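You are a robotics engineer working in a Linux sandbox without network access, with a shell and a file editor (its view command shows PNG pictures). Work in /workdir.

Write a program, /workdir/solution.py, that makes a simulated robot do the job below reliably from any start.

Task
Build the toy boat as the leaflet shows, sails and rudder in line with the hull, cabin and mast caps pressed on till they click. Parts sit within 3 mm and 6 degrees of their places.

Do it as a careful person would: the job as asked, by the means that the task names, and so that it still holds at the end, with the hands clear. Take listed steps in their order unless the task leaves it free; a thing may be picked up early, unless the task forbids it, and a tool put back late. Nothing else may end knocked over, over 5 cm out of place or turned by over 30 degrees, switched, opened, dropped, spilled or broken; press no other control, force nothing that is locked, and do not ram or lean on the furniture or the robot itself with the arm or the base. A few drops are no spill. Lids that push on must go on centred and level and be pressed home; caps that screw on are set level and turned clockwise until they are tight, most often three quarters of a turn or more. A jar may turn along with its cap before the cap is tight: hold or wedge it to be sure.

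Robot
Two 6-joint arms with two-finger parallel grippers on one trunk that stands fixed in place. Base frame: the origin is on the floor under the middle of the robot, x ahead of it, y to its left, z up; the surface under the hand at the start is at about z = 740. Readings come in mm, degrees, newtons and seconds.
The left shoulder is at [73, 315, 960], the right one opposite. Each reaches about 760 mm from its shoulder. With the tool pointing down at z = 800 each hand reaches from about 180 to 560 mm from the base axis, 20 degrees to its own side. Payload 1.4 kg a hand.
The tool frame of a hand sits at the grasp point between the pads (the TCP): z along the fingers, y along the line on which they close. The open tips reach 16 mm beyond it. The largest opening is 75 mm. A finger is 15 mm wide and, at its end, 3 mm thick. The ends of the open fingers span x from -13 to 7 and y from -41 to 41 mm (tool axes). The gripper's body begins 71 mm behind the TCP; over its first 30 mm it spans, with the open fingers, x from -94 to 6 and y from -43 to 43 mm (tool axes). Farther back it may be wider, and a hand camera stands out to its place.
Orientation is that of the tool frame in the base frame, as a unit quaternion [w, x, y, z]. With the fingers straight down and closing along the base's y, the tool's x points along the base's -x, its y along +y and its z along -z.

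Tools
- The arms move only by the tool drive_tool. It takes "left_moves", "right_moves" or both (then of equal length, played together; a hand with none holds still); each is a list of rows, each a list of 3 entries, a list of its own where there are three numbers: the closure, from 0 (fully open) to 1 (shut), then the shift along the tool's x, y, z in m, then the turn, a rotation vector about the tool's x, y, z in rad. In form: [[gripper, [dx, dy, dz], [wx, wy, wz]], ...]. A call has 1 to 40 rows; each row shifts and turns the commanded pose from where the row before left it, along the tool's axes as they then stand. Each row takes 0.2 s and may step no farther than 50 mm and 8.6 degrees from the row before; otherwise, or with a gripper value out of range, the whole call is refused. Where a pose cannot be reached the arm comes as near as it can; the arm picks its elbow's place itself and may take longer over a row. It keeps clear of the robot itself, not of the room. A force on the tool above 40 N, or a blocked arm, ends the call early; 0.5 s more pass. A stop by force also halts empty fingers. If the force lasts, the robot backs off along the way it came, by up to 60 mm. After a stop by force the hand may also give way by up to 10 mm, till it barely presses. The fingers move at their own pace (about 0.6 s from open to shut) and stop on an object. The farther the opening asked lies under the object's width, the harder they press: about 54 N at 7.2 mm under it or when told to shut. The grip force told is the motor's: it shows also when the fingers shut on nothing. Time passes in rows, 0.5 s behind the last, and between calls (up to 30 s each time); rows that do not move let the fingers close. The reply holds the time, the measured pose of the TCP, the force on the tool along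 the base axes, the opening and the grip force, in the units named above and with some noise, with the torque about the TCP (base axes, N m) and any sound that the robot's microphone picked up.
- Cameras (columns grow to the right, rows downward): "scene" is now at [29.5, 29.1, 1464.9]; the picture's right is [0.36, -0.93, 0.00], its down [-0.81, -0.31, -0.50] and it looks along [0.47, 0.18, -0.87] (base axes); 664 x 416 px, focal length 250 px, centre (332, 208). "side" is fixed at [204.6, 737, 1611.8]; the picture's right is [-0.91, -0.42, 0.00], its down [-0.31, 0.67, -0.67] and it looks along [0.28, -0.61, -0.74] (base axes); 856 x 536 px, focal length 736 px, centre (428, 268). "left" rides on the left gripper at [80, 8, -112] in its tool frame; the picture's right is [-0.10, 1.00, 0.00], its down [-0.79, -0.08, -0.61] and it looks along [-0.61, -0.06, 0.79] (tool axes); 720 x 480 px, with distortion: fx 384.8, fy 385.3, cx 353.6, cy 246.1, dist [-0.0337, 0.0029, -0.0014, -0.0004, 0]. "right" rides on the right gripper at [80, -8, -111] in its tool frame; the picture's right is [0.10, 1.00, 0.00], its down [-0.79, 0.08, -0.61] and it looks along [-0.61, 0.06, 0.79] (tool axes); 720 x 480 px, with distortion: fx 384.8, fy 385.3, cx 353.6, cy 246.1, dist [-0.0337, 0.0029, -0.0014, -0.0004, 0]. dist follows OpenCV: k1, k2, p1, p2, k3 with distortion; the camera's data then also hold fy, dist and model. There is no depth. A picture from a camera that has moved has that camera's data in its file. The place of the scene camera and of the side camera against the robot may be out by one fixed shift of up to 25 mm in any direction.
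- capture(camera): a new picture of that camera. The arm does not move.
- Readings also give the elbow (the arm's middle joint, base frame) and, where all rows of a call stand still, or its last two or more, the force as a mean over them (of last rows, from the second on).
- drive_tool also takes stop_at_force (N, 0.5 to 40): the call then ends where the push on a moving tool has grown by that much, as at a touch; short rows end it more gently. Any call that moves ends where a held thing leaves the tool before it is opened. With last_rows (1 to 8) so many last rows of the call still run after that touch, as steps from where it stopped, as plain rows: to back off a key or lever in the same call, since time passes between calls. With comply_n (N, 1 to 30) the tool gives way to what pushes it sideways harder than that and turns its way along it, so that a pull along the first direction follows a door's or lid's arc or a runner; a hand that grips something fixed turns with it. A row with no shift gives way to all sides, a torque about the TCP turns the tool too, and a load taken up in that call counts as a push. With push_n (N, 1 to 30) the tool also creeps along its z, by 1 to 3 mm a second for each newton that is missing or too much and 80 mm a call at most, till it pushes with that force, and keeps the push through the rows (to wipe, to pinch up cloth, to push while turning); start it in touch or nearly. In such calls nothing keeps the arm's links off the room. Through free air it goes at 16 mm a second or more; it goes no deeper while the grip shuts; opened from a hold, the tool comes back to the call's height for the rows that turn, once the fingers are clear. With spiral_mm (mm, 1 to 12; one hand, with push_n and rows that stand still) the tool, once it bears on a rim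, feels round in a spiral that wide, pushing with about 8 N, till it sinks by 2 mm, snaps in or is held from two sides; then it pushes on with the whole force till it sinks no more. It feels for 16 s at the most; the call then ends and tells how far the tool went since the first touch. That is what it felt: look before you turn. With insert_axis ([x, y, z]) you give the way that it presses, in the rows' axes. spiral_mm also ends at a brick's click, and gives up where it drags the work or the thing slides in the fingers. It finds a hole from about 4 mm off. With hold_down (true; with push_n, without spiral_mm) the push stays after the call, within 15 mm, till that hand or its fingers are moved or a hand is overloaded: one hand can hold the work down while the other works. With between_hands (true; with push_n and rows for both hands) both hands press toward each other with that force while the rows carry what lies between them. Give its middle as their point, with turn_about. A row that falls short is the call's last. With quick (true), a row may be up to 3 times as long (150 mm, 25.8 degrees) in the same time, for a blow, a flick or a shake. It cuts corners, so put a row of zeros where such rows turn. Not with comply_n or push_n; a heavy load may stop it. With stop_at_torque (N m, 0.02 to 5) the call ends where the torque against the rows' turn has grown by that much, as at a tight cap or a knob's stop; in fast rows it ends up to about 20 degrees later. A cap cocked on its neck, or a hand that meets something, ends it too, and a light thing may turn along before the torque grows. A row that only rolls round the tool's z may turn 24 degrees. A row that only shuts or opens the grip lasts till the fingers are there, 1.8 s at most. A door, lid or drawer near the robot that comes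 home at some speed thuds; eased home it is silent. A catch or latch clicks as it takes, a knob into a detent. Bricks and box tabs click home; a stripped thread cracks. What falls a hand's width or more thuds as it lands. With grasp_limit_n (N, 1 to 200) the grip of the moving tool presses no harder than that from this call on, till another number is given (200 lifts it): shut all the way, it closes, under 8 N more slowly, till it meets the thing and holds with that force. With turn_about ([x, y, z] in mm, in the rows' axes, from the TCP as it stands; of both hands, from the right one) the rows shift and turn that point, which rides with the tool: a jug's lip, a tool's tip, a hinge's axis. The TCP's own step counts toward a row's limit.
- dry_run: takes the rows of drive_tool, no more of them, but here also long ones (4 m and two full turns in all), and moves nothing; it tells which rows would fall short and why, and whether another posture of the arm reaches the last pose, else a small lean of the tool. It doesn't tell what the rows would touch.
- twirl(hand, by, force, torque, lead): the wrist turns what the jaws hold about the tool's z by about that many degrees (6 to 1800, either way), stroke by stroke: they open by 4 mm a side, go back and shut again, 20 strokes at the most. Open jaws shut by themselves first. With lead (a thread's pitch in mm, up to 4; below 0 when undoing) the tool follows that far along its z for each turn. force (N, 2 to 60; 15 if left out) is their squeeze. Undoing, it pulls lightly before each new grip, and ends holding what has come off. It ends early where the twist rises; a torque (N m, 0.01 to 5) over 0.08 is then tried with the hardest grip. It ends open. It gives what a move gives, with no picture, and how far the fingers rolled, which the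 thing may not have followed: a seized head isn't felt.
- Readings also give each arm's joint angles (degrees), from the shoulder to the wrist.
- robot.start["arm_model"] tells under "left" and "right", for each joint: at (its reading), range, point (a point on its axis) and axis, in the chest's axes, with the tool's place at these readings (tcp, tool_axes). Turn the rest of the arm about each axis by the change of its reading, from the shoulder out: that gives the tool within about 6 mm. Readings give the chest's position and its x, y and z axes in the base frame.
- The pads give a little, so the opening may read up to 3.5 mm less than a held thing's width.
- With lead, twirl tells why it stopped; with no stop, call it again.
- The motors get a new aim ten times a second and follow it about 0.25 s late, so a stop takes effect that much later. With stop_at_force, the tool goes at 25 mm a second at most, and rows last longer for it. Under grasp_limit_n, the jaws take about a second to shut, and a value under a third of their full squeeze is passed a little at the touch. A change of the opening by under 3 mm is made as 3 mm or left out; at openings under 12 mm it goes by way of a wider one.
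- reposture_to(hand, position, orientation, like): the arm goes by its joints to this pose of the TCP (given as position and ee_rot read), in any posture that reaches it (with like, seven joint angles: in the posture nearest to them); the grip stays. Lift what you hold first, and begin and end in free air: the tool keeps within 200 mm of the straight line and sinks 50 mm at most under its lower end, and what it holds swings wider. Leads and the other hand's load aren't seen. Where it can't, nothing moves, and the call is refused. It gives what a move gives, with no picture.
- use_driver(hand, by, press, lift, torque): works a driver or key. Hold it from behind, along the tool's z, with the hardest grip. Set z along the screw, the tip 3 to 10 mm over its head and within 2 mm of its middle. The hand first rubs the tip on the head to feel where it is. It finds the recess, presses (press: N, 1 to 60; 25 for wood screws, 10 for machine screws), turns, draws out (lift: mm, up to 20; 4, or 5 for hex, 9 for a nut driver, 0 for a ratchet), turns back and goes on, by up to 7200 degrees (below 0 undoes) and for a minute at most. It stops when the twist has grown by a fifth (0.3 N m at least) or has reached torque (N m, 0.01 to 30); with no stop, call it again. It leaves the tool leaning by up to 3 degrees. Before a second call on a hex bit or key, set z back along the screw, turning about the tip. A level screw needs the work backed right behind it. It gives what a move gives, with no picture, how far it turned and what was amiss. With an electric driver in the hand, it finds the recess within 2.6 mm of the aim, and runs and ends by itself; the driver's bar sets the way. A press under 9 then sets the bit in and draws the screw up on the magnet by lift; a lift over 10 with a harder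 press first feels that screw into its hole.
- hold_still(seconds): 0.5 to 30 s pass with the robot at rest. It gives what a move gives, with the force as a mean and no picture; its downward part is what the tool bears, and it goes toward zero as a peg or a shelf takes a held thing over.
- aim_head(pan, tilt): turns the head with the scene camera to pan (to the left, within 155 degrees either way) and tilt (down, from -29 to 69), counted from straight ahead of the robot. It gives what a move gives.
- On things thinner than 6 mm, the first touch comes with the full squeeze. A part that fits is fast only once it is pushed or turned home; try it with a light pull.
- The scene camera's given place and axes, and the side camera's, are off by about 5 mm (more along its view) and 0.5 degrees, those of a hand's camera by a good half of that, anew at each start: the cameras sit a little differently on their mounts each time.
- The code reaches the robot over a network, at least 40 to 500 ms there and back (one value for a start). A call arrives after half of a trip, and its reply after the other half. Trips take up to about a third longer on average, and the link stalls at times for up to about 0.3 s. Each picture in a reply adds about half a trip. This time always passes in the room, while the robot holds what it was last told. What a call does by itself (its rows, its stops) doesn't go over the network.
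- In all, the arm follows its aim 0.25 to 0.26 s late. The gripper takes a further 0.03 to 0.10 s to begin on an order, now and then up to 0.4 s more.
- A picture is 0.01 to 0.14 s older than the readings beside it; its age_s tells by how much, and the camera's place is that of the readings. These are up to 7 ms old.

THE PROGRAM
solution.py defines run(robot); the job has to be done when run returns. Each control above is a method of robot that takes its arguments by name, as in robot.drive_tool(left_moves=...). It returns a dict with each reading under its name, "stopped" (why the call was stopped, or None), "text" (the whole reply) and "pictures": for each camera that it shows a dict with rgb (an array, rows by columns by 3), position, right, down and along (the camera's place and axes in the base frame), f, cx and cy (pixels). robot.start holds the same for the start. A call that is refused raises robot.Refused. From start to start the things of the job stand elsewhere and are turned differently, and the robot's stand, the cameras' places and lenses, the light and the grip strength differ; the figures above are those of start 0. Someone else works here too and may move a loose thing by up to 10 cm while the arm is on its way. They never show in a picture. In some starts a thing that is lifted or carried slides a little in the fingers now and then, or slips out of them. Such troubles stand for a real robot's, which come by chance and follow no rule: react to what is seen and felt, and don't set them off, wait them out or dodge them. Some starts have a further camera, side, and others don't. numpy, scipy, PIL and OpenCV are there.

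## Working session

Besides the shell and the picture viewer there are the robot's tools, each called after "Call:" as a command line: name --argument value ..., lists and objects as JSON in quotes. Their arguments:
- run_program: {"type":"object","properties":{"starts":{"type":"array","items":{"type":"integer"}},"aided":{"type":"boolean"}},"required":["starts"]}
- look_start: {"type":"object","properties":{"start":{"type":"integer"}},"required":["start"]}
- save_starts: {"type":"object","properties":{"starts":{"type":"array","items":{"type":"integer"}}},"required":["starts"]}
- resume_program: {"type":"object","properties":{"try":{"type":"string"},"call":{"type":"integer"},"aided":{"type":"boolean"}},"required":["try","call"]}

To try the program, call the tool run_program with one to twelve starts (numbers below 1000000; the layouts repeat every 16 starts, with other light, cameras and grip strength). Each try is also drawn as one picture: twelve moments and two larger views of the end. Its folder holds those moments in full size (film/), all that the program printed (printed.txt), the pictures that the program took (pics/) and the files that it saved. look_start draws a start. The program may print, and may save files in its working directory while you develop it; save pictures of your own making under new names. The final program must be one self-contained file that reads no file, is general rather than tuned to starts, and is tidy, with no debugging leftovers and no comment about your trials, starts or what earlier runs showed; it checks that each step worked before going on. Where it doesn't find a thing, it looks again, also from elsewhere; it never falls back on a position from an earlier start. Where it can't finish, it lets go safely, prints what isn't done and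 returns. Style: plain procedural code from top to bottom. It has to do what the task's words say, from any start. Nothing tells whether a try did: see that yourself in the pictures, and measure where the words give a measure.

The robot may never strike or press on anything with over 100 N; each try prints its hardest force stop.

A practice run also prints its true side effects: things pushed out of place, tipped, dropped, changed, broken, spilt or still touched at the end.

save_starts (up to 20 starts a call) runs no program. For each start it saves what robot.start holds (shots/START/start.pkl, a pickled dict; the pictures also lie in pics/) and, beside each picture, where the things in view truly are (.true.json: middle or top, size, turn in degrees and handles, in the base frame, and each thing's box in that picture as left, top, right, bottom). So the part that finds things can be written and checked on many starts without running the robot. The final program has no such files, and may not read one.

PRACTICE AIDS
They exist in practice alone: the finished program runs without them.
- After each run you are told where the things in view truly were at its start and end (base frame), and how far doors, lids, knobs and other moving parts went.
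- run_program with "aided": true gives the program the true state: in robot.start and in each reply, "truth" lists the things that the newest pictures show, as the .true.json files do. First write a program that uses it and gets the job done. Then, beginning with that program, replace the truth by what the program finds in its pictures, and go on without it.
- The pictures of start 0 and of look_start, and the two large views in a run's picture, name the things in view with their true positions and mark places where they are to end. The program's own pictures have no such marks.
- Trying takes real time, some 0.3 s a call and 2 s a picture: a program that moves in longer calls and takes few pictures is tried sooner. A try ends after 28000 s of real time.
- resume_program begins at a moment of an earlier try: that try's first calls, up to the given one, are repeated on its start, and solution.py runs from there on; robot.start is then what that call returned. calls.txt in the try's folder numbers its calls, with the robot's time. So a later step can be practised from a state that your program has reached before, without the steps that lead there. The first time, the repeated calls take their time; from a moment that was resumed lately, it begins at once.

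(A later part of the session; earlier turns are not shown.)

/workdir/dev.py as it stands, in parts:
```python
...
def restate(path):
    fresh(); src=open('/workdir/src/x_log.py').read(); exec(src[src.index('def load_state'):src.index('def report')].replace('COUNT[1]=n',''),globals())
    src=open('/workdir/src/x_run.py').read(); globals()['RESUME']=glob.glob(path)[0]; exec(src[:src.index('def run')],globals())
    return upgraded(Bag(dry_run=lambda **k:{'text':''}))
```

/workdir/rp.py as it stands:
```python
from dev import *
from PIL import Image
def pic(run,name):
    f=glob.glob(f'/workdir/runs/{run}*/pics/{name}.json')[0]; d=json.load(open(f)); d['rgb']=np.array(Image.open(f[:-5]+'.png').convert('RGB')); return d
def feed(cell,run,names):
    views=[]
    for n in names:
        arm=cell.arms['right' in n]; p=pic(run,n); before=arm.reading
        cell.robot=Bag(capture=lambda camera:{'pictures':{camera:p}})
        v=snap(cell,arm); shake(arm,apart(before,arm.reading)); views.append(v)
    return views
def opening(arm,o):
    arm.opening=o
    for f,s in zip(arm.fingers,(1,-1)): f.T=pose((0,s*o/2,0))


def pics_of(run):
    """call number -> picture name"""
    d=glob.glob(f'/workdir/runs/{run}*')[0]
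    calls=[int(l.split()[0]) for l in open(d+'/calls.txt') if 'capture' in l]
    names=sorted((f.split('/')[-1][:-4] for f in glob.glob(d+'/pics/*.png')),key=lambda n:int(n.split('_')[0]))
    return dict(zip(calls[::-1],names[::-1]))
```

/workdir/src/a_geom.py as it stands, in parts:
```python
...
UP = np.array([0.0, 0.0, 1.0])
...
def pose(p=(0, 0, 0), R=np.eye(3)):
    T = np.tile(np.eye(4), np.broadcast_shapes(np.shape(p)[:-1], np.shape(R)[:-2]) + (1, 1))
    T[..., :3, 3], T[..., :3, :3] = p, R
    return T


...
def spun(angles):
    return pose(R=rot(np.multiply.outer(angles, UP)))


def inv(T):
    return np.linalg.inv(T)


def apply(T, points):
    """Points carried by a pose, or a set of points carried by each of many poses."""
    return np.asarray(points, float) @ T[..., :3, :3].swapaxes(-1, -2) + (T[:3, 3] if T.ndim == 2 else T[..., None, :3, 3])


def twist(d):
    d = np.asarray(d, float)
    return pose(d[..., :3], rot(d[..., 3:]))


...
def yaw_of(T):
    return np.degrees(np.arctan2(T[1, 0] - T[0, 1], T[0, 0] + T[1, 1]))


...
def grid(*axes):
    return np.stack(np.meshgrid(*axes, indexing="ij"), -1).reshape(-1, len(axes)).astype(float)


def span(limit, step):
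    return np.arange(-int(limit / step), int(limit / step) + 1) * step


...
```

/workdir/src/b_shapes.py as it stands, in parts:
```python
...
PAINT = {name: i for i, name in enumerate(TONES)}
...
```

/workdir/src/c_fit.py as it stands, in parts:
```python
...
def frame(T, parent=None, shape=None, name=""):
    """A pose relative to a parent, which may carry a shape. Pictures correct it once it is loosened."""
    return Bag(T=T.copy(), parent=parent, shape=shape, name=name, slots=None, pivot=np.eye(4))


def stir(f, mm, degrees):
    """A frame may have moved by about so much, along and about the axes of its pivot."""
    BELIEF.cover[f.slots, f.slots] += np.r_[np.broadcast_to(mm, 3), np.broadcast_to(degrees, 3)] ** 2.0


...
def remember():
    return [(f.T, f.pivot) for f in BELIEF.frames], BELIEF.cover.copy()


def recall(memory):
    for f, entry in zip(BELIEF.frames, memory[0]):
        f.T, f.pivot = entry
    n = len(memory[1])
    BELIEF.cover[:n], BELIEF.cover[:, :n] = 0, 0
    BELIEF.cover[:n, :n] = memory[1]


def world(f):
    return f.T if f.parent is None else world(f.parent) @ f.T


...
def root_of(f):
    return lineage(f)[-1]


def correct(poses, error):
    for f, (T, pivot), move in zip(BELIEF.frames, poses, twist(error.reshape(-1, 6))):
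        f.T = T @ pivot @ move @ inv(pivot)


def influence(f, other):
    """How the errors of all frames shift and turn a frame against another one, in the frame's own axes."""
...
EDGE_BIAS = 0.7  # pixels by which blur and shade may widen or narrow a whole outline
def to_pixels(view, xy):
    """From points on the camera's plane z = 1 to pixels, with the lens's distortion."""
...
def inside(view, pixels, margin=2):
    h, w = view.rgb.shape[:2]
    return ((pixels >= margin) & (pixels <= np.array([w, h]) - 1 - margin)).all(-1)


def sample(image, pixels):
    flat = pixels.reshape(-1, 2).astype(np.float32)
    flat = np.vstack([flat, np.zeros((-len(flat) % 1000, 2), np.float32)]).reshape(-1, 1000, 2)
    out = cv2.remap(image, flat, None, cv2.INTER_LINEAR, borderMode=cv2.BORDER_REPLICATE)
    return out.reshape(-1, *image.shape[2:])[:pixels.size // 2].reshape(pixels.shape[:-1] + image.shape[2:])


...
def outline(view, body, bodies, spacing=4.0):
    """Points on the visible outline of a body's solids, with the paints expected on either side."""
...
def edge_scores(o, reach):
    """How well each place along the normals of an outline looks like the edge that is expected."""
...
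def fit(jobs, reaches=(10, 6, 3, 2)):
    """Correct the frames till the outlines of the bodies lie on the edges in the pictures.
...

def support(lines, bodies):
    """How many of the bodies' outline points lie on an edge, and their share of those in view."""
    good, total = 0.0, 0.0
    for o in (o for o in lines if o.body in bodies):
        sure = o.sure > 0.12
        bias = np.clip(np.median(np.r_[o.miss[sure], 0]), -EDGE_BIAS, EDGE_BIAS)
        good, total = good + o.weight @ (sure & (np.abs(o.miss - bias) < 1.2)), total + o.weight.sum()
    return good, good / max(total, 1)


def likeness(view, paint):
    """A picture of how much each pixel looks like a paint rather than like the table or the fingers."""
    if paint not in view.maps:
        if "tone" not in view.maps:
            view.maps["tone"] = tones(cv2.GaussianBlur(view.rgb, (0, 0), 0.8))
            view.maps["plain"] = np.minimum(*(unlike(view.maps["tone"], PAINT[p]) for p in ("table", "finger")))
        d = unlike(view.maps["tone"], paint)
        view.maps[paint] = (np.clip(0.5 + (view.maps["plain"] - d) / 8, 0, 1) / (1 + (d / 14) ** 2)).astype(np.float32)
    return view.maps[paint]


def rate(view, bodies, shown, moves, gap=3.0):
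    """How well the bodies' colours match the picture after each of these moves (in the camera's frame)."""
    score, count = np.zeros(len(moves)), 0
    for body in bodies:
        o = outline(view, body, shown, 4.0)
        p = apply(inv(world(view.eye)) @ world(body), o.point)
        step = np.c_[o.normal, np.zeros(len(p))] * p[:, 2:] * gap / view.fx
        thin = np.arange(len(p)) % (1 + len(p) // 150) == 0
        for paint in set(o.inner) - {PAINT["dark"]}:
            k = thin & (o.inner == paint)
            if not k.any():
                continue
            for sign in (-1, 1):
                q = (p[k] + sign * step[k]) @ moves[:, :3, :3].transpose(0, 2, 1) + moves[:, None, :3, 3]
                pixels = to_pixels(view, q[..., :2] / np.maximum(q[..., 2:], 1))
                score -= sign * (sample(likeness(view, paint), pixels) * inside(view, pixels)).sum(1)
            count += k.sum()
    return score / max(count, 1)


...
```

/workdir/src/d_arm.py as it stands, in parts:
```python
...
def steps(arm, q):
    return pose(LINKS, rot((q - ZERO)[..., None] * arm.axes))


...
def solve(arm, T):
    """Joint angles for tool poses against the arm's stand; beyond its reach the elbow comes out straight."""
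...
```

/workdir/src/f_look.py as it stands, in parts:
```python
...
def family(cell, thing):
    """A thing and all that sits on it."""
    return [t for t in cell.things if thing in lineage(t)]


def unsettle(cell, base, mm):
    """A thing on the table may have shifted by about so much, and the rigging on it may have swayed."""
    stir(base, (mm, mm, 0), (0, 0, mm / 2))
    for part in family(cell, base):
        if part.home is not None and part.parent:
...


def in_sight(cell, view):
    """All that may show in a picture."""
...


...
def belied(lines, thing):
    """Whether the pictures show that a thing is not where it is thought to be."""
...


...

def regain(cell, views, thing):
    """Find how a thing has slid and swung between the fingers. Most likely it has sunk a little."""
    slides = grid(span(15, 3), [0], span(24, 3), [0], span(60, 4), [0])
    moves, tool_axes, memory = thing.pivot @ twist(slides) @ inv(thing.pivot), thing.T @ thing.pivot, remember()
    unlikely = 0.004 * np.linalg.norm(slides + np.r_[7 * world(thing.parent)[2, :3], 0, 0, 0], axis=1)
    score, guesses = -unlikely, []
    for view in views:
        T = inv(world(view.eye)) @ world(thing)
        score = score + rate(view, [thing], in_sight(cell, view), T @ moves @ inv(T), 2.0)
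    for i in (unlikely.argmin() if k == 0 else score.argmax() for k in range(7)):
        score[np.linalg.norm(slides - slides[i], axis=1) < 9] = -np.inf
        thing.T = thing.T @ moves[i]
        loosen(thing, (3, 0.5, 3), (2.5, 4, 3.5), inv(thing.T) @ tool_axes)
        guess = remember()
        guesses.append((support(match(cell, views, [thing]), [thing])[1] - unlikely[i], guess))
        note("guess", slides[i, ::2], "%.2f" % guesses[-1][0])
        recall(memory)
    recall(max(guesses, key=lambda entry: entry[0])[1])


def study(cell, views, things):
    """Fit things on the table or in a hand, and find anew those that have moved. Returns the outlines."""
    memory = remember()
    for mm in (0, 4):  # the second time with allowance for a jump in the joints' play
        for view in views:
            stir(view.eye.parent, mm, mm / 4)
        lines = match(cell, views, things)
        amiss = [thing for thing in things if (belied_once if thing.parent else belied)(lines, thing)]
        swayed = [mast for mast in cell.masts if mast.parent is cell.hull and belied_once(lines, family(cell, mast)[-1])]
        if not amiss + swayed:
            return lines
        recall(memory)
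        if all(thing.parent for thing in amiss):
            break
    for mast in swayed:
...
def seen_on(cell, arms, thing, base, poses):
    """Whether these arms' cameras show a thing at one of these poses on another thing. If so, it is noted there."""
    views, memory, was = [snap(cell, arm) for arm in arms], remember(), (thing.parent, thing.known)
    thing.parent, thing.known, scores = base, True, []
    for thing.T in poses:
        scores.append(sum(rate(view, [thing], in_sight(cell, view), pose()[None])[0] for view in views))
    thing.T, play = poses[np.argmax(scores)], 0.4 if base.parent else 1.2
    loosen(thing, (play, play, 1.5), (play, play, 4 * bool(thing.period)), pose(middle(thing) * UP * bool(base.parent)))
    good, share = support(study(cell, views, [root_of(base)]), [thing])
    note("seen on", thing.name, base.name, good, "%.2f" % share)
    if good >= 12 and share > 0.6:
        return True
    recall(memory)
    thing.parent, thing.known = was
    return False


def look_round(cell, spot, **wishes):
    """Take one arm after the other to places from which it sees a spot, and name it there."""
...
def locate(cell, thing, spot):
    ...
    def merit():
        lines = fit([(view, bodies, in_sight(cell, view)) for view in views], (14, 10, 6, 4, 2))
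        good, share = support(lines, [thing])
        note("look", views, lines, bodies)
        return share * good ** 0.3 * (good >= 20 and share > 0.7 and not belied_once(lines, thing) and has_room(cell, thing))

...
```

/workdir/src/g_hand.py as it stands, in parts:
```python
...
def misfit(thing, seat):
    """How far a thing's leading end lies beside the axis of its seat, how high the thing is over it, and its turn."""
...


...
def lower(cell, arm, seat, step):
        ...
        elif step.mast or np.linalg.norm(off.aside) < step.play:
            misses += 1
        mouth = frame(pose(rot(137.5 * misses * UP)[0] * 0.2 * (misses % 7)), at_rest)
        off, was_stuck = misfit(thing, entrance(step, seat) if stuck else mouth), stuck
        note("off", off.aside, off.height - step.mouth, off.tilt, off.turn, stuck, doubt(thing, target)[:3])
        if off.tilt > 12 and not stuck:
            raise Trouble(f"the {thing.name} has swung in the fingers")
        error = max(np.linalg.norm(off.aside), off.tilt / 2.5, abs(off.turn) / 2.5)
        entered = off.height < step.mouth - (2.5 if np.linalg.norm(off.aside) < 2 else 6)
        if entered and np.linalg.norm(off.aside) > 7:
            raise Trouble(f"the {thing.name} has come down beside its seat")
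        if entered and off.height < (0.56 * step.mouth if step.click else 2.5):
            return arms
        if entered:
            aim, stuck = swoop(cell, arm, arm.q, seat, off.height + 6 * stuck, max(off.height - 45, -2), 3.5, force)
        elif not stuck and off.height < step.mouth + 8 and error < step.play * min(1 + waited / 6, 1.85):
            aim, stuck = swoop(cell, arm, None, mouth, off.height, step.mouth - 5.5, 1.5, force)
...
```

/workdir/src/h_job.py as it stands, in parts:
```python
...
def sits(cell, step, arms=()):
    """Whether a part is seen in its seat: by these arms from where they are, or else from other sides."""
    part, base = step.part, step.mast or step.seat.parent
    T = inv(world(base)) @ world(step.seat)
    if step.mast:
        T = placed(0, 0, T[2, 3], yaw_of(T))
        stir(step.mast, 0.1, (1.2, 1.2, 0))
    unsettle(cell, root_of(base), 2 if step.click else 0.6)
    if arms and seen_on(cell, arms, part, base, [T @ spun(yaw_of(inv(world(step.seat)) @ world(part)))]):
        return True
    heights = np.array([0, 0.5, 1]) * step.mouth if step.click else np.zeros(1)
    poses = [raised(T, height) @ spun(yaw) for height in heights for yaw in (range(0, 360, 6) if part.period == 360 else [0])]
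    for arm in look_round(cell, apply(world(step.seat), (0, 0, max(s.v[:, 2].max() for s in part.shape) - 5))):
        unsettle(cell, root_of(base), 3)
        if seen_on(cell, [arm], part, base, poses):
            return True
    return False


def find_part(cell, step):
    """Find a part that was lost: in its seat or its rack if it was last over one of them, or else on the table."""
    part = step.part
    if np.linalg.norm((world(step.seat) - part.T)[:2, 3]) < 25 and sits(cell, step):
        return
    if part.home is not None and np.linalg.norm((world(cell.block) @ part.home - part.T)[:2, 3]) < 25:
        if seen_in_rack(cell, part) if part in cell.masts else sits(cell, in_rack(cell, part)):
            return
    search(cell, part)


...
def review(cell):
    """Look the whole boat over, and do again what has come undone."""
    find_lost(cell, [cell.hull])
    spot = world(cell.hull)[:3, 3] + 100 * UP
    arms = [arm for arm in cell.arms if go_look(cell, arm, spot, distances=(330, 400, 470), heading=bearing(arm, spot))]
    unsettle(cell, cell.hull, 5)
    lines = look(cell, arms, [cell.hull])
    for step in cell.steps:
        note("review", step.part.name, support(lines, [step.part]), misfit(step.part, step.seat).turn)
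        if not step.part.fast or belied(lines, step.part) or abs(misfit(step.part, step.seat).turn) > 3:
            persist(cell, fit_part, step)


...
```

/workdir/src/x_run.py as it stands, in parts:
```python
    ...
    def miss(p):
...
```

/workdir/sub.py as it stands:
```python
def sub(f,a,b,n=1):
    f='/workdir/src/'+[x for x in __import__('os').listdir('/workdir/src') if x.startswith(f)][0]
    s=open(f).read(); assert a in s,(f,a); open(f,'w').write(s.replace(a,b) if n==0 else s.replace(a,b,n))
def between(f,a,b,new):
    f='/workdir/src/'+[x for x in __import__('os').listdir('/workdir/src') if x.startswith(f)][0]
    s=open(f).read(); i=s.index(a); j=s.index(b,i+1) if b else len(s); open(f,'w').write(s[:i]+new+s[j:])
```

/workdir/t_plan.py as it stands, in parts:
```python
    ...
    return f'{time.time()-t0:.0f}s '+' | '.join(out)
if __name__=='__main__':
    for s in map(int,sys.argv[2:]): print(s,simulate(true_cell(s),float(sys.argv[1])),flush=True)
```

View /workdir/view/a.png

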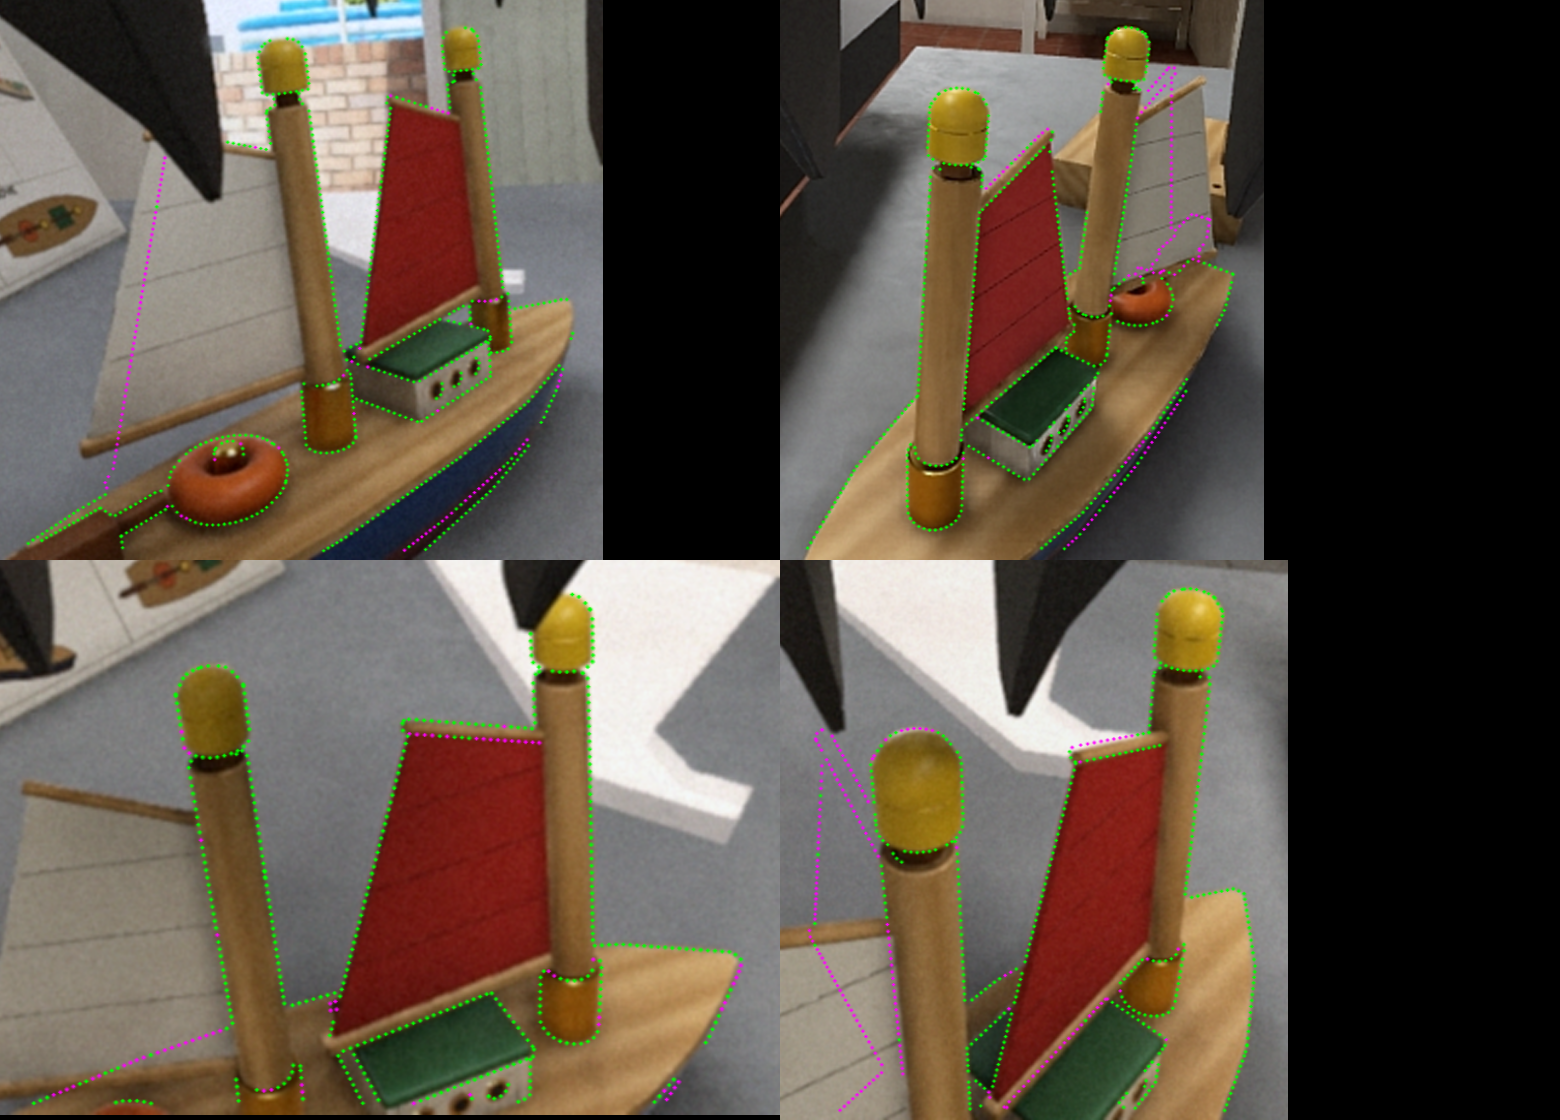

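```bash
cd /workdir && export OPENBLAS_NUM_THREADS=1; ls -d runs/*/state_*review* | tr '\n' ' '; cat > t_yaw.py <<'E'
from rp import *
def vane(lines,thing):
    good=total=0
    for o in lines:
        if o.body is not thing: continue
        sure=o.sure>.12; w=o.weight*(np.linalg.norm(o.point[:,:2],axis=1)>12)
        bias=np.clip(np.median(np.r_[o.miss[sure],0]),-.7,.7); good+=w@(sure&(np.abs(o.miss-bias)<1.2)); total+=w.sum()
    return good,good/max(total,1)
def scores(cell,v,t,yaws):
    T0=t.T; out=[]; shown=in_sight(cell,v)
    for y in yaws:
        t.T=T0@spun(y); o=outline(v,t,shown,4.); n=len(o.point)
        r=rate(v,[t],shown,pose()[None])[0]
        e=edge_scores(o,5)[2].max(1) if n else np.zeros(0)
        out.append((r,r*n,o.weight@(e-.2),o.weight@(e-.35)))
    t.T=T0; return np.array(out)
def trial(cell,run,names,tag):
    s=tag
    for n in names:
        mem=remember(); unsettle(cell,cell.hull,4)
        vs=feed(cell,run,[n]); base=remember()
        try: lines=study(cell,vs,[cell.hull])
        except Trouble: s+=' trouble'; recall(mem); continue
        sup=[vane(lines,t) for t in cell.sails+[cell.rudder]]
        if ROUGH: recall(base)
        for t,su in zip(cell.sails+[cell.rudder],sup):
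            yaws=np.arange(-178,180,4.); sc=scores(cell,vs[0],t,yaws)
            s+=' | %s %d/%.2f '%(t.name[:3],*su)+','.join('%d'%y for y in yaws[sc.argmax(0)])
        s+='\n'+' '*len(tag); recall(mem)
    print(s.rstrip(),flush=True)
ROUGH=True
if __name__=='__main__':
  for f in sys.argv[1:]:
    run=f.split('/')[1]; call=int(f.split('_')[-2]); m=pics_of(run); cell=restate(f)
    for a in cell.arms: opening(a,75)
    trial(cell,run,[m[k] for k in sorted(m) if k<=call][-2:],run)
E
ls -d runs/*/state_*review* | tail -24 > /tmp/l; (python t_yaw.py $(head -12 /tmp/l) > /tmp/a.txt 2>&1 &); python t_yaw.py $(tail -12 /tmp/l) > /tmp/b.txt 2>&1; sleep 8; cat /tmp/a.txt /tmp/b.txt
```

```text
runs/021_start2/state_0765_review.pkl runs/022_start19/state_0538_review.pkl runs/022_start21/state_1238_review.pkl runs/022_start26/state_0501_review.pkl runs/026_start24/state_0530_review.pkl runs/026_start25/state_0448_review.pkl runs/028_start100/state_0669_review.pkl runs/028_start101/state_0494_review.pkl runs/028_start103/state_0460_review.pkl runs/028_start105/state_0853_review.pkl runs/028_start106/state_0542_review.pkl runs/028_start107/state_0806_review.pkl runs/028_start109/state_0665_review.pkl runs/028_start111/state_0507_review.pkl runs/028_start96/state_0551_review.pkl runs/028_start97/state_0551_review.pkl runs/028_start98/state_0514_review.pkl runs/028_start99/state_0543_review.pkl runs/031_start107/state_0643_review.pkl runs/032_start105/state_1199_review.pkl runs/033_start105/state_0495_review.pkl runs/034_start208/state_0620_review.pkl runs/034_start211/state_0619_review.pkl runs/034_start212/state_0606_review.pkl runs/034_start214/state_0562_review.pkl runs/034_start216/state_0668_review.pkl runs/034_start217/state_0649_review.pkl runs/034_start220/state_0601_review.pkl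 runs/034_start221/state_0595_review.pkl runs/034_start223/state_0543_review.pkl runs/035_start300/state_1131_review.pkl runs/035_start301/state_0600_review.pkl runs/035_start302/state_0730_review.pkl runs/035_start303/state_0368_review.pkl runs/035_start304/state_1169_review.pkl runs/035_start305/state_0833_review.pkl runs/035_start306/state_0528_review.pkl runs/035_start307/state_0733_review.pkl runs/052_start414/state_0657_review.pkl runs/052_start426/state_0615_review.pkl 028_start98 | red 48/0.80 2,2,-2,-2 | whi 77/0.93 -2,-2,-2,2 | rud 17/0.77 2,2,6,-2
            | red 78/0.94 2,2,2,2 | whi 41/0.73 -34,2,6,2 | rud 24/1.00 -2,-2,6,6
028_start99 | red 57/0.81 2,2,2,2 | whi 71/0.84 -122,-2,-2,-2 | rud 25/0.86 -2,-2,-6,-6
            | red 46/0.96 -10,2,2,2 | whi 20/0.91 -18,2,2,2 | rud 13/1.00 2,2,2,2
031_start107 | red 79/0.96 2,2,-2,-2 | whi 93/0.95 2,2,2,2 | rud 13/0.93 54,54,174,174
             | red 60/0.98 2,2,2,2 | whi 31/0.91 -6,2,2,2 | rud 13/1.00 2,-2,-2,-2
034_start221 | red 81/0.95 2,2,-2,-2 | whi 97/0.92 -2,-2,2,2 | rud 29/0.85 -2,-2,-6,-6
             | red 43/0.93 2,2,2,-2 | whi 32/1.00 -10,2,2,2 | rud 11/1.00 -2,2,2,2
034_start223 | red 25/0.78 2,2,2,2 | whi 41/0.95 -2,10,-2,-2 | rud 0/0.00 -178,-178,-178,-178
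             | red 61/0.90 -18,2,-2,-2 | whi 36/0.88 -10,2,2,2 | rud 12/0.92 -2,-2,2,2
Traceback (most recent call last):
  File "/workdir/t_yaw.py", line 36, in <module>
    trial(cell,run,[m[k] for k in sorted(m) if k<=call][-2:],run)
    ~~~~~^^^^^^^^^^^^^^^^^^^^^^^^^^^^^^^^^^^^^^^^^^^^^^^^^^^^^^^^
  File "/workdir/t_yaw.py", line 27, in trial
    yaws=np.arange(-178,180,4.); sc=scores(cell,vs[0],t,yaws)
                                    ~~~~~~^^^^^^^^^^^^^^^^^^^
  File "/workdir/t_yaw.py", line 12, in scores
    t.T=T0@spun(y); o=outline(v,t,shown,4.); n=len(o.point)
                      ~~~~~~~^^^^^^^^^^^^^^
  File "/workdir/src/c_fit.py", line 178, in outline
    me = [b is body for b in bodies].index(True)
ValueError: True is not in list
```

```bash
cd /workdir && export OPENBLAS_NUM_THREADS=1; python - <<'E'
s=open('t_yaw.py').read()
s=s.replace("m=pics_of(run); cell=restate(f)","m=pics_of(run)\n    try: cell=restate(f)\n    except Exception as e: print(run,'old'); continue\n    if not all(t.known for t in cell.things): continue")
open('t_yaw.py','w').write(s)
E
cat > t_yaw2.py <<'E'
from t_yaw import *
run='051_start414'; m=pics_of(run); cell=restate('runs/052_start414/state_0649*')
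for a in cell.arms: opening(a,75)
trial(cell,run,[m[k] for k in (668,669,675,771,775,779,815,819)],'414')
for a in cell.arms: opening(a,29)
for c in cell.caps: c.known=False
trial(cell,run,[m[k] for k in (543,554,556,569)],'414')
E
ls -d runs/*/state_*review* | grep "028\|034\|035\|052" > /tmp/l; (python t_yaw.py $(head -15 /tmp/l) > /tmp/a.txt 2>&1 &); python t_yaw2.py;  python t_yaw.py $(tail -n +16 /tmp/l) > /tmp/b.txt 2>&1; cat /tmp/a.txt /tmp/b.txt
```

```text
414 | red 71/0.92 2,2,2,2 | whi 14/0.20 -14,-14,-34,-22 | rud 25/0.96 -178,-174,-14,-14
    | red 75/0.85 2,2,-2,-2 | whi 2/0.04 18,-18,-18,-18 | rud 0/0.00 -126,-126,86,118
    | red 87/0.84 2,2,2,2 | whi 41/0.47 -102,-18,-18,-18 | rud 0/0.00 -122,-122,-122,-122
    | red 85/0.84 2,2,2,2 | whi 39/0.43 -18,-18,-18,-18 | rud 0/0.00 -122,-122,-178,-178
    | red 81/0.82 2,2,-2,-2 | whi 35/0.43 78,-18,-18,-18 | rud 0/0.00 -178,-178,-178,-178
    | red 96/0.97 2,2,2,2 | whi 5/0.06 -18,-18,-14,-14 | rud 42/0.91 -2,-2,-2,-2
    | red 75/0.95 6,6,2,2 | whi 4/0.07 -18,-14,-14,-14 | rud 44/1.00 2,2,2,2
    | red 63/0.88 2,2,-2,-2 | whi 27/0.47 -138,-18,-18,-18 | rud 81/0.84 2,2,-2,-2
028_start100 | red 52/0.80 2,2,2,2 | whi 83/0.99 2,2,2,2 | rud 18/0.95 2,2,-2,-2
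             | red 62/0.93 2,2,2,2 | whi 43/0.91 -26,2,6,6 | rud 19/0.95 -2,2,2,2
028_start101 | red 54/0.81 -2,-2,2,2 | whi 65/0.77 2,2,2,2 | rud 31/0.79 2,2,6,-2
             | red 73/0.81 2,2,2,2 | whi 52/0.87 -2,-2,2,2 | rud 26/0.96 2,-2,-2,-2
028_start103 | red 65/0.76 2,2,-2,-2 | whi 104/0.99 2,2,2,2 | rud 0/0.00 78,-130,166,166
             | red 48/0.98 -18,2,2,2 | whi 40/0.93 -10,2,2,2 | rud 12/1.00 2,2,2,2
028_start105 | red 54/0.68 -18,2,2,2 | whi 26/0.53 -6,2,2,-2 | rud 5/1.00 170,170,-2,-2
             | red 71/0.95 2,2,2,2 | whi 31/0.76 -10,2,2,2 | rud 15/1.00 2,2,10,10
028_start106 | red 57/0.76 2,2,-2,-2 | whi 84/0.91 2,2,-2,-2 | rud 0/0.00 -154,-154,-178,-178
             | red 61/0.84 -30,2,2,2 | whi 45/0.85 -18,2,6,2 | rud 17/0.94 2,2,2,2
028_start107 | red 75/0.91 2,2,-2,-2 | whi 95/0.95 -126,2,2,2 | rud 8/0.67 54,54,174,174
             | red 56/0.78 -30,2,2,2 | whi 34/0.97 -30,2,6,6 | rud 21/0.95 -2,-2,-6,-6
028_start109 | red 59/0.81 2,2,-2,-2 | whi 75/0.88 2,2,-2,-2 | rud 21/0.84 2,-2,6,6
             | red 53/0.88 22,-2,-2,-2 | whi 29/0.71 10,-2,-2,2 | rud 8/1.00 170,2,-10,2
028_start111 | red 50/0.54 2,2,2,2 | whi 103/0.92 2,2,-2,-2 | rud 0/0.00 -178,-178,-178,-178
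             | red 74/0.83 -174,2,2,-2 | whi 64/0.91 2,2,-2,-2 | rud 0/0.00 -178,-178,-178,-178
028_start96 | red 74/0.97 2,2,-6,-2 | whi 71/1.00 -102,-2,-2,-2 | rud 58/0.88 -2,-2,-2,-2
            | red 40/0.75 22,-2,-2,-2 | whi 15/0.37 10,-2,-74,-14 | rud 9/1.00 178,-2,2,2
-6
034_start216 | red 62/0.97 2,2,2,2 | whi 78/0.94 2,-2,-2,-2 | rud 17/0.94 2,-2,-2,-2
             | red 52/0.93 10,-2,-2,-2 | whi 38/0.88 10,2,2,2 | rud 12/1.00 2,2,-6,-6
034_start217 | red 89/0.91 2,2,6,6 | whi 41/0.82 -70,2,10,10 | rud 41/0.91 -2,2,2,2
             | red 71/0.93 46,-2,-2,-2 | whi 48/0.87 26,-2,-6,-2 | rud 21/1.00 -2,2,2,2
034_start220 | red 61/0.92 -2,-2,-2,2 | whi 82/0.95 2,2,-2,-2 | rud 26/0.79 -2,-2,6,6
             | red 86/0.91 2,2,2,2 | whi 49/0.91 -46,2,2,2 | rud 23/0.85 2,2,2,2
034_start214 | red 0/0.00 -170,26,-166,-6 | whi 29/0.97 -178,2,2,2 | rud 0/0.00 -178,-178,-178,-178
             | red 88/0.96 2,2,2,2 | whi 45/0.88 -34,2,2,2 | rud 24/0.92 2,-2,-6,-6
034_start216 | red 62/0.97 2,2,2,2 | whi 78/0.94 2,-2,-2,-2 | rud 17/0.94 2,-2,-2,-2
             | red 52/0.93 10,-2,-2,-2 | whi 38/0.88 10,2,2,2 | rud 12/1.00 2,2,-6,-6
034_start217 | red 89/0.91 2,2,6,6 | whi 41/0.82 -70,2,10,10 | rud 41/0.91 -2,2,2,2
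             | red 71/0.93 46,-2,-2,-2 | whi 48/0.87 26,-2,-6,-2 | rud 21/1.00 -2,2,2,2
034_start220 | red 61/0.92 -2,-2,-2,2 | whi 82/0.95 2,2,-2,-2 | rud 26/0.79 -2,-2,6,6
             | red 86/0.91 2,2,2,2 | whi 49/0.91 -46,2,2,2 | rud 23/0.85 2,2,2,2
034_start221 | red 81/0.95 2,2,-2,-2 | whi 97/0.92 -2,-2,2,2 | rud 29/0.85 -2,-2,-6,-6
             | red 43/0.93 2,2,2,-2 | whi 32/1.00 -10,2,2,2 | rud 11/1.00 -2,2,2,2
034_start223 | red 25/0.78 2,2,2,2 | whi 41/0.95 -2,10,-2,-2 | rud 0/0.00 -178,-178,-178,-178
             | red 61/0.90 -18,2,-2,-2 | whi 36/0.88 -10,2,2,2 | rud 12/0.92 -2,-2,2,2
Traceback (most recent call last):
  File "/workdir/t_yaw.py", line 39, in <module>
    trial(cell,run,[m[k] for k in sorted(m) if k<=call][-2:],run)
    ~~~~~^^^^^^^^^^^^^^^^^^^^^^^^^^^^^^^^^^^^^^^^^^^^^^^^^^^^^^^^
  File "/workdir/t_yaw.py", line 27, in trial
    yaws=np.arange(-178,180,4.); sc=scores(cell,vs[0],t,yaws)
                                    ~~~~~~^^^^^^^^^^^^^^^^^^^
  File "/workdir/t_yaw.py", line 12, in scores
    t.T=T0@spun(y); o=outline(v,t,shown,4.); n=len(o.point)
                      ~~~~~~~^^^^^^^^^^^^^^
  File "/workdir/src/c_fit.py", line 178, in outline
    me = [b is body for b in bodies].index(True)
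ValueError: True is not in listTraceback (most recent call last):
  File "/workdir/t_yaw2.py", line 7, in <module>
    trial(cell,run,[m[k] for k in (543,554,556,569)],'414')
                    ~^^^
KeyError: 556
```

```bash
cd /workdir && export OPENBLAS_NUM_THREADS=1; python - <<'E'
from sub import *
between('c_','def support(','def likeness(','''def support(lines, bodies, beyond=0):
    """How many of the bodies' outline points, beyond so many mm from their axes, lie on an edge, and their share."""
    good, total = 0.0, 0.0
    for o in (o for o in lines if o.body in bodies):
        sure, weight = o.sure > 0.12, o.weight * (np.linalg.norm(o.point[:, :2], axis=1) >= beyond)
        bias = np.clip(np.median(np.r_[o.miss[sure], 0]), -EDGE_BIAS, EDGE_BIAS)
        good, total = good + weight @ (sure & (np.abs(o.miss - bias) < 1.2)), total + weight.sum()
    return good, good / max(total, 1)


''')
between('c_','def rate(','',"""def rate(view, bodies, shown, moves, gap=3.0, total=False):
    \"\"\"How well the bodies' colours match the picture after each of these moves in the camera's frame.

    That is the mean over their outlines, or else the total, which gains nothing by a body's being hidden.
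    \"\"\"
    score, count, length = np.zeros(len(moves)), 0, 0
    for body in bodies:
        o = outline(view, body, shown, 4.0)
        p = apply(inv(world(view.eye)) @ world(body), o.point)
        step = np.c_[o.normal, np.zeros(len(p))] * p[:, 2:] * gap / view.fx
        thin, length = np.arange(len(p)) % (1 + len(p) // 150) == 0, length + len(p)
        for paint in set(o.inner) - {PAINT["dark"]}:
            k = thin & (o.inner == paint)
            if not k.any():
                continue
            for sign in (-1, 1):
                q = (p[k] + sign * step[k]) @ moves[:, :3, :3].transpose(0, 2, 1) + moves[:, None, :3, 3]
                pixels = to_pixels(view, q[..., :2] / np.maximum(q[..., 2:], 1))
                score -= sign * (sample(likeness(view, paint), pixels) * inside(view, pixels)).sum(1)
            count += k.sum()
    return score / max(count, 1) * (length if total else 1)


def heed(G, measured, variances):
    \"\"\"Move the frames toward a rough measurement, without trusting them any more for it.\"\"\"
    poses, P = remember()
    correct(poses, P @ G.T @ np.linalg.solve(G @ P @ G.T + np.diag(variances), measured))


def turn_roughly(view, bodies, shown, degrees):
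    \"\"\"Turn a camera that may be out by so many degrees till the bodies lie on their colours.\"\"\"
    turns = grid([0], [0], [0], span(degrees, 0.8), span(degrees, 0.8), span(degrees, 3.0))
    heed(influence(view.eye, None), -turns[rate(view, bodies, shown, twist(turns), 4.0).argmax()], [9, 9, 9, 0.1, 0.1, 0.5])


def shift_roughly(view, body, shown, mm):
    \"\"\"Shift a body that may be out by so many mm against a camera till it lies on its colours.\"\"\"
    shifts, R = grid(span(mm, 1), span(mm, 1), [0]), (inv(world(view.eye)) @ world(body))[:3, :3]
    heed(R @ influence(body, view.eye)[:3], shifts[rate(view, [body], shown, pose(shifts), 4.0).argmax()], [1, 1, 9])
""")
sub('f_','''def regain(''','''def turn_shown(lines, thing, least):
    """Whether the pictures bear out how a sail or the rudder is turned, by at least this share of what stands out."""
    good, share = support(lines, [thing], beyond=12)
    return thing.period != 360 or good >= 12 and share > least


def regain(''')
sub('f_','''    memory = remember()
    for mm in (0, 4):  # the second time with allowance for a jump in the joints' play
        for view in views:
            stir(view.eye.parent, mm, mm / 4)
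        lines''','''    memory, amiss = remember(), []
    for mm in (0, 4):  # the second time with allowance for a jump in the joints' play
        for view in views:
            stir(view.eye.parent, mm, mm / 4)
            for thing in (thing for thing in amiss if not thing.parent):
                shift_roughly(view, thing, in_sight(cell, view), 13)
        lines''')
sub('f_','''in_sight(cell, view), pose()[None])[0] for view in views))''','''in_sight(cell, view), pose()[None], total=True)[0] for view in views))''')
sub('f_','''    good, share = support(study(cell, views, [root_of(base)]), [thing])
    note("seen on", thing.name, base.name, good, "%.2f" % share)
    if good >= 12 and share > 0.6:''','''    lines = study(cell, views, [root_of(base)])
    good, share = support(lines, [thing])
    note("seen on", thing.name, base.name, good, "%.2f" % share, "%d/%.2f" % support(lines, [thing], 12), len(poses))
    if good >= 12 and share > 0.6 and turn_shown(lines, thing, 0.4 if len(poses) > 1 else 0.62):''')
sub('f_','''        lines = fit([(view, bodies, in_sight(cell, view)) for view in views], (14, 10, 6, 4, 2))''','''        lines = fit([(view, [b for b in bodies if b.known], in_sight(cell, view)) for view in views], (14, 10, 6, 4, 2))''')
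sub('h_','''(range(0, 360, 6) if part.period == 360 else [0])]
    for arm in look_round(cell, apply(world(step.seat), (0, 0, max(s.v[:, 2].max() for s in part.shape) - 5))):''','''(range(0, 360, 4) if part.period == 360 else [0])]
    top = apply(world(step.seat), (0, 0, max(s.v[:, 2].max() for s in part.shape) - 5))
    for arm in look_round(cell, top, across=yaw_of(world(step.seat)) if part.period == 360 else None):''')
sub('h_','''        note("review", step.part.name, support(lines, [step.part]), misfit(step.part, step.seat).turn)
        if not step.part.fast or belied(lines, step.part) or abs(misfit(step.part, step.seat).turn) > 3:
            persist''','''        part = step.part
        note("review", part.name, "%d/%.2f" % support(lines, [part]), "%d/%.2f" % support(lines, [part], 12), misfit(part, step.seat).turn)
        well = part.fast and not belied(lines, part) and turn_shown(lines, part, 0.62) and abs(misfit(part, step.seat).turn) < 3
        if not well and family(cell, part) == [part]:  # a mast is hidden by its sail, which vouches for it
            persist''')
sub('g_','''(2.5 if np.linalg.norm(off.aside) < 2 else 6)''','''(2.5 if np.linalg.norm(off.aside) < 2 else min(6, 0.6 * step.mouth))''')
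E
cat > t_414.py <<'E'
from rp import *
import dev
run='051_start414'; m=pics_of(run)
def note(kind,*a):
    if kind=='seen on': print('  ',kind,a)
dev.note=note
for k in (675,771,775,779,815,819,543,554,569):
  for quick in (1,0):
    cell=restate('runs/052_start414/state_0649*'); L,R=cell.arms; sail=cell.sails[1]; step=cell.steps[7]
    for a in cell.arms: opening(a,75 if k>600 else 29)
    for c in cell.caps: c.known=k>600
    arm=cell.arms['right' in m[k]]; feed(cell,run,[m[k]]); unsettle(cell,cell.hull,2)
    dev.look_round=lambda *a,**w:[arm]*(1-quick)
    print(k,'quick' if quick else 'search',sits(cell,step,[arm]*quick),round(misfit(sail,step.seat).turn,1))
E
python t_414.py
cat > t_426.py <<'E'
from rp import *
import dev
def note(kind,*a):
    if kind=='look': print('  ',support(a[1],a[2]))
dev.note=note
for run,pairs in (('052_start426',[(99,103)]),('051_start426',[(102,105),(128,132),(155,159),(182,186),(209,213),(236,240)])):
  m=pics_of(run)
  for a,b in pairs:
    cell=restate('runs/052_start426/state_0094*'); L,R=cell.arms; opening(L,71); opening(R,71); t=cell.cabin; stir(t,3*UP,0)
    try:
        for k,mm in ((a,4),(b,1)):
            unsettle(cell,t,mm); vs=feed(cell,run,[m[k]]); print(k,m[k],support(study(cell,vs,[t]),[t]),(inv(world(cell.arms['right' in m[k]].tool))@world(t))[:3,3],t.T[:3,3])
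    except Trouble as e: print(e)
E
python t_426.py
```

```text
   seen on ('white sail', 'mast', np.float64(144.0), '0.79', '56/0.60', 1)
675 quick False 0.7
   seen on ('white sail', 'mast', np.float64(190.0), '0.98', '99/0.98', 90)
675 search True -16.2
   seen on ('white sail', 'mast', np.float64(146.0), '0.78', '58/0.61', 1)
771 quick False 0.7
   seen on ('white sail', 'mast', np.float64(183.0), '0.96', '96/0.95', 90)
771 search True -16.5
   seen on ('white sail', 'mast', np.float64(131.0), '0.80', '56/0.66', 1)
775 quick True -6.6
   seen on ('white sail', 'mast', np.float64(162.0), '0.99', '84/1.00', 90)
775 search True -16.4
   seen on ('white sail', 'mast', np.float64(120.0), '0.96', '66/0.96', 1)
779 quick True -16.8
   seen on ('white sail', 'mast', np.float64(120.0), '0.97', '66/0.97', 90)
779 search True -17.1
   seen on ('white sail', 'mast', np.float64(60.0), '0.54', '4/0.08', 1)
815 quick False 0.7
   seen on ('white sail', 'mast', np.float64(104.0), '0.99', '47/1.00', 90)
815 search True -17.3
   seen on ('white sail', 'mast', np.float64(69.0), '0.65', '21/0.40', 1)
819 quick False 0.7
   seen on ('white sail', 'mast', np.float64(128.0), '0.91', '75/0.91', 90)
819 search True -17.0
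   seen on ('white sail', 'mast', np.float64(52.0), '0.96', '0/0.00', 1)
543 quick False 0.7
   seen on ('white sail', 'mast', np.float64(65.0), '0.98', '18/1.00', 90)
543 search True 15.7
   seen on ('white sail', 'mast', np.float64(59.0), '0.62', '5/0.12', 1)
554 quick False 0.7
   seen on ('white sail', 'mast', np.float64(84.0), '0.99', '28/0.97', 90)
554 search True -14.8
   seen on ('white sail', 'mast', np.float64(52.0), '0.91', '0/0.00', 1)
569 quick False 0.7
   seen on ('white sail', 'mast', np.float64(129.0), '0.96', '72/0.97', 90)
569 search True -18.4
   (np.float64(176.0), np.float64(0.9214659685863874))
99 118_left (np.float64(176.0), np.float64(0.9214659685863874)) [47.03 -2.49 55.46] [657.49 -58.67 739.83]
   (np.float64(58.0), np.float64(0.3473053892215569))
   (np.float64(115.0), np.float64(0.732484076433121))
103 122_left (np.float64(115.0), np.float64(0.732484076433121)) [15.99 -3.39 29.62] [657.67 -58.91 739.9 ]
   (np.float64(156.0), np.float64(0.9017341040462428))
102 121_left (np.float64(156.0), np.float64(0.9017341040462428)) [51.11  2.72 53.4 ] [655.32 -57.69 740.28]
   (np.float64(67.0), np.float64(0.3489583333333333))
   (np.float64(130.0), np.float64(0.7303370786516854))
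105 124_left (np.float64(130.0), np.float64(0.7303370786516854)) [19.2  -1.53 31.49] [655.67 -58.03 740.3 ]
   (np.float64(165.0), np.float64(0.9217877094972067))
128 152_left (np.float64(165.0), np.float64(0.9217877094972067)) [41.98  7.21 54.85] [662.94 -59.52 743.42]
   (np.float64(27.0), np.float64(0.16363636363636364))
   (np.float64(151.0), np.float64(0.9179331306990881))
132 156_left (np.float64(151.0), np.float64(0.9179331306990881)) [17.44  0.12 24.55] [662.73 -59.26 743.62]
   (np.float64(163.0), np.float64(0.9560117302052786))
155 182_left (np.float64(163.0), np.float64(0.9560117302052786)) [44.46  0.6  55.11] [662.62 -58.87 743.72]
   (np.float64(29.0), np.float64(0.14720812182741116))
   (np.float64(121.5), np.float64(0.7297297297297297))
159 186_left (np.float64(121.5), np.float64(0.7297297297297297)) [28.88  1.05 35.67] [663.13 -59.09 743.72]
   (np.float64(173.0), np.float64(0.9611111111111111))
182 212_left (np.float64(173.0), np.float64(0.9611111111111111)) [45.94  5.78 56.12] [663.18 -59.22 743.39]
   (np.float64(12.0), np.float64(0.059113300492610835))
   (np.float64(146.0), np.float64(0.9419354838709677))
186 217_left (np.float64(146.0), np.float64(0.9419354838709677)) [57.92  0.99 34.2 ] [662.83 -59.05 743.3 ]
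   (np.float64(173.0), np.float64(0.9611111111111111))
209 242_left (np.float64(173.0), np.float64(0.9611111111111111)) [45.46  6.31 55.83] [662.51 -59.04 743.02]
   (np.float64(43.0), np.float64(0.25671641791044775))
   (np.float64(122.0), np.float64(0.7327327327327328))
213 246_left (np.float64(122.0), np.float64(0.7327327327327328)) [10.86 -0.04 30.92] [662.87 -59.21 743.09]
   (np.float64(164.0), np.float64(0.9035812672176309))
236 271_left (np.float64(164.0), np.float64(0.9035812672176309)) [44.19  8.17 54.11] [662.04 -59.34 742.51]
   (np.float64(162.5), np.float64(0.9052924791086351))
240 275_left (np.float64(162.5), np.float64(0.9052924791086351)) [23.8   0.68 32.21] [663.96 -59.79 743.15]
```

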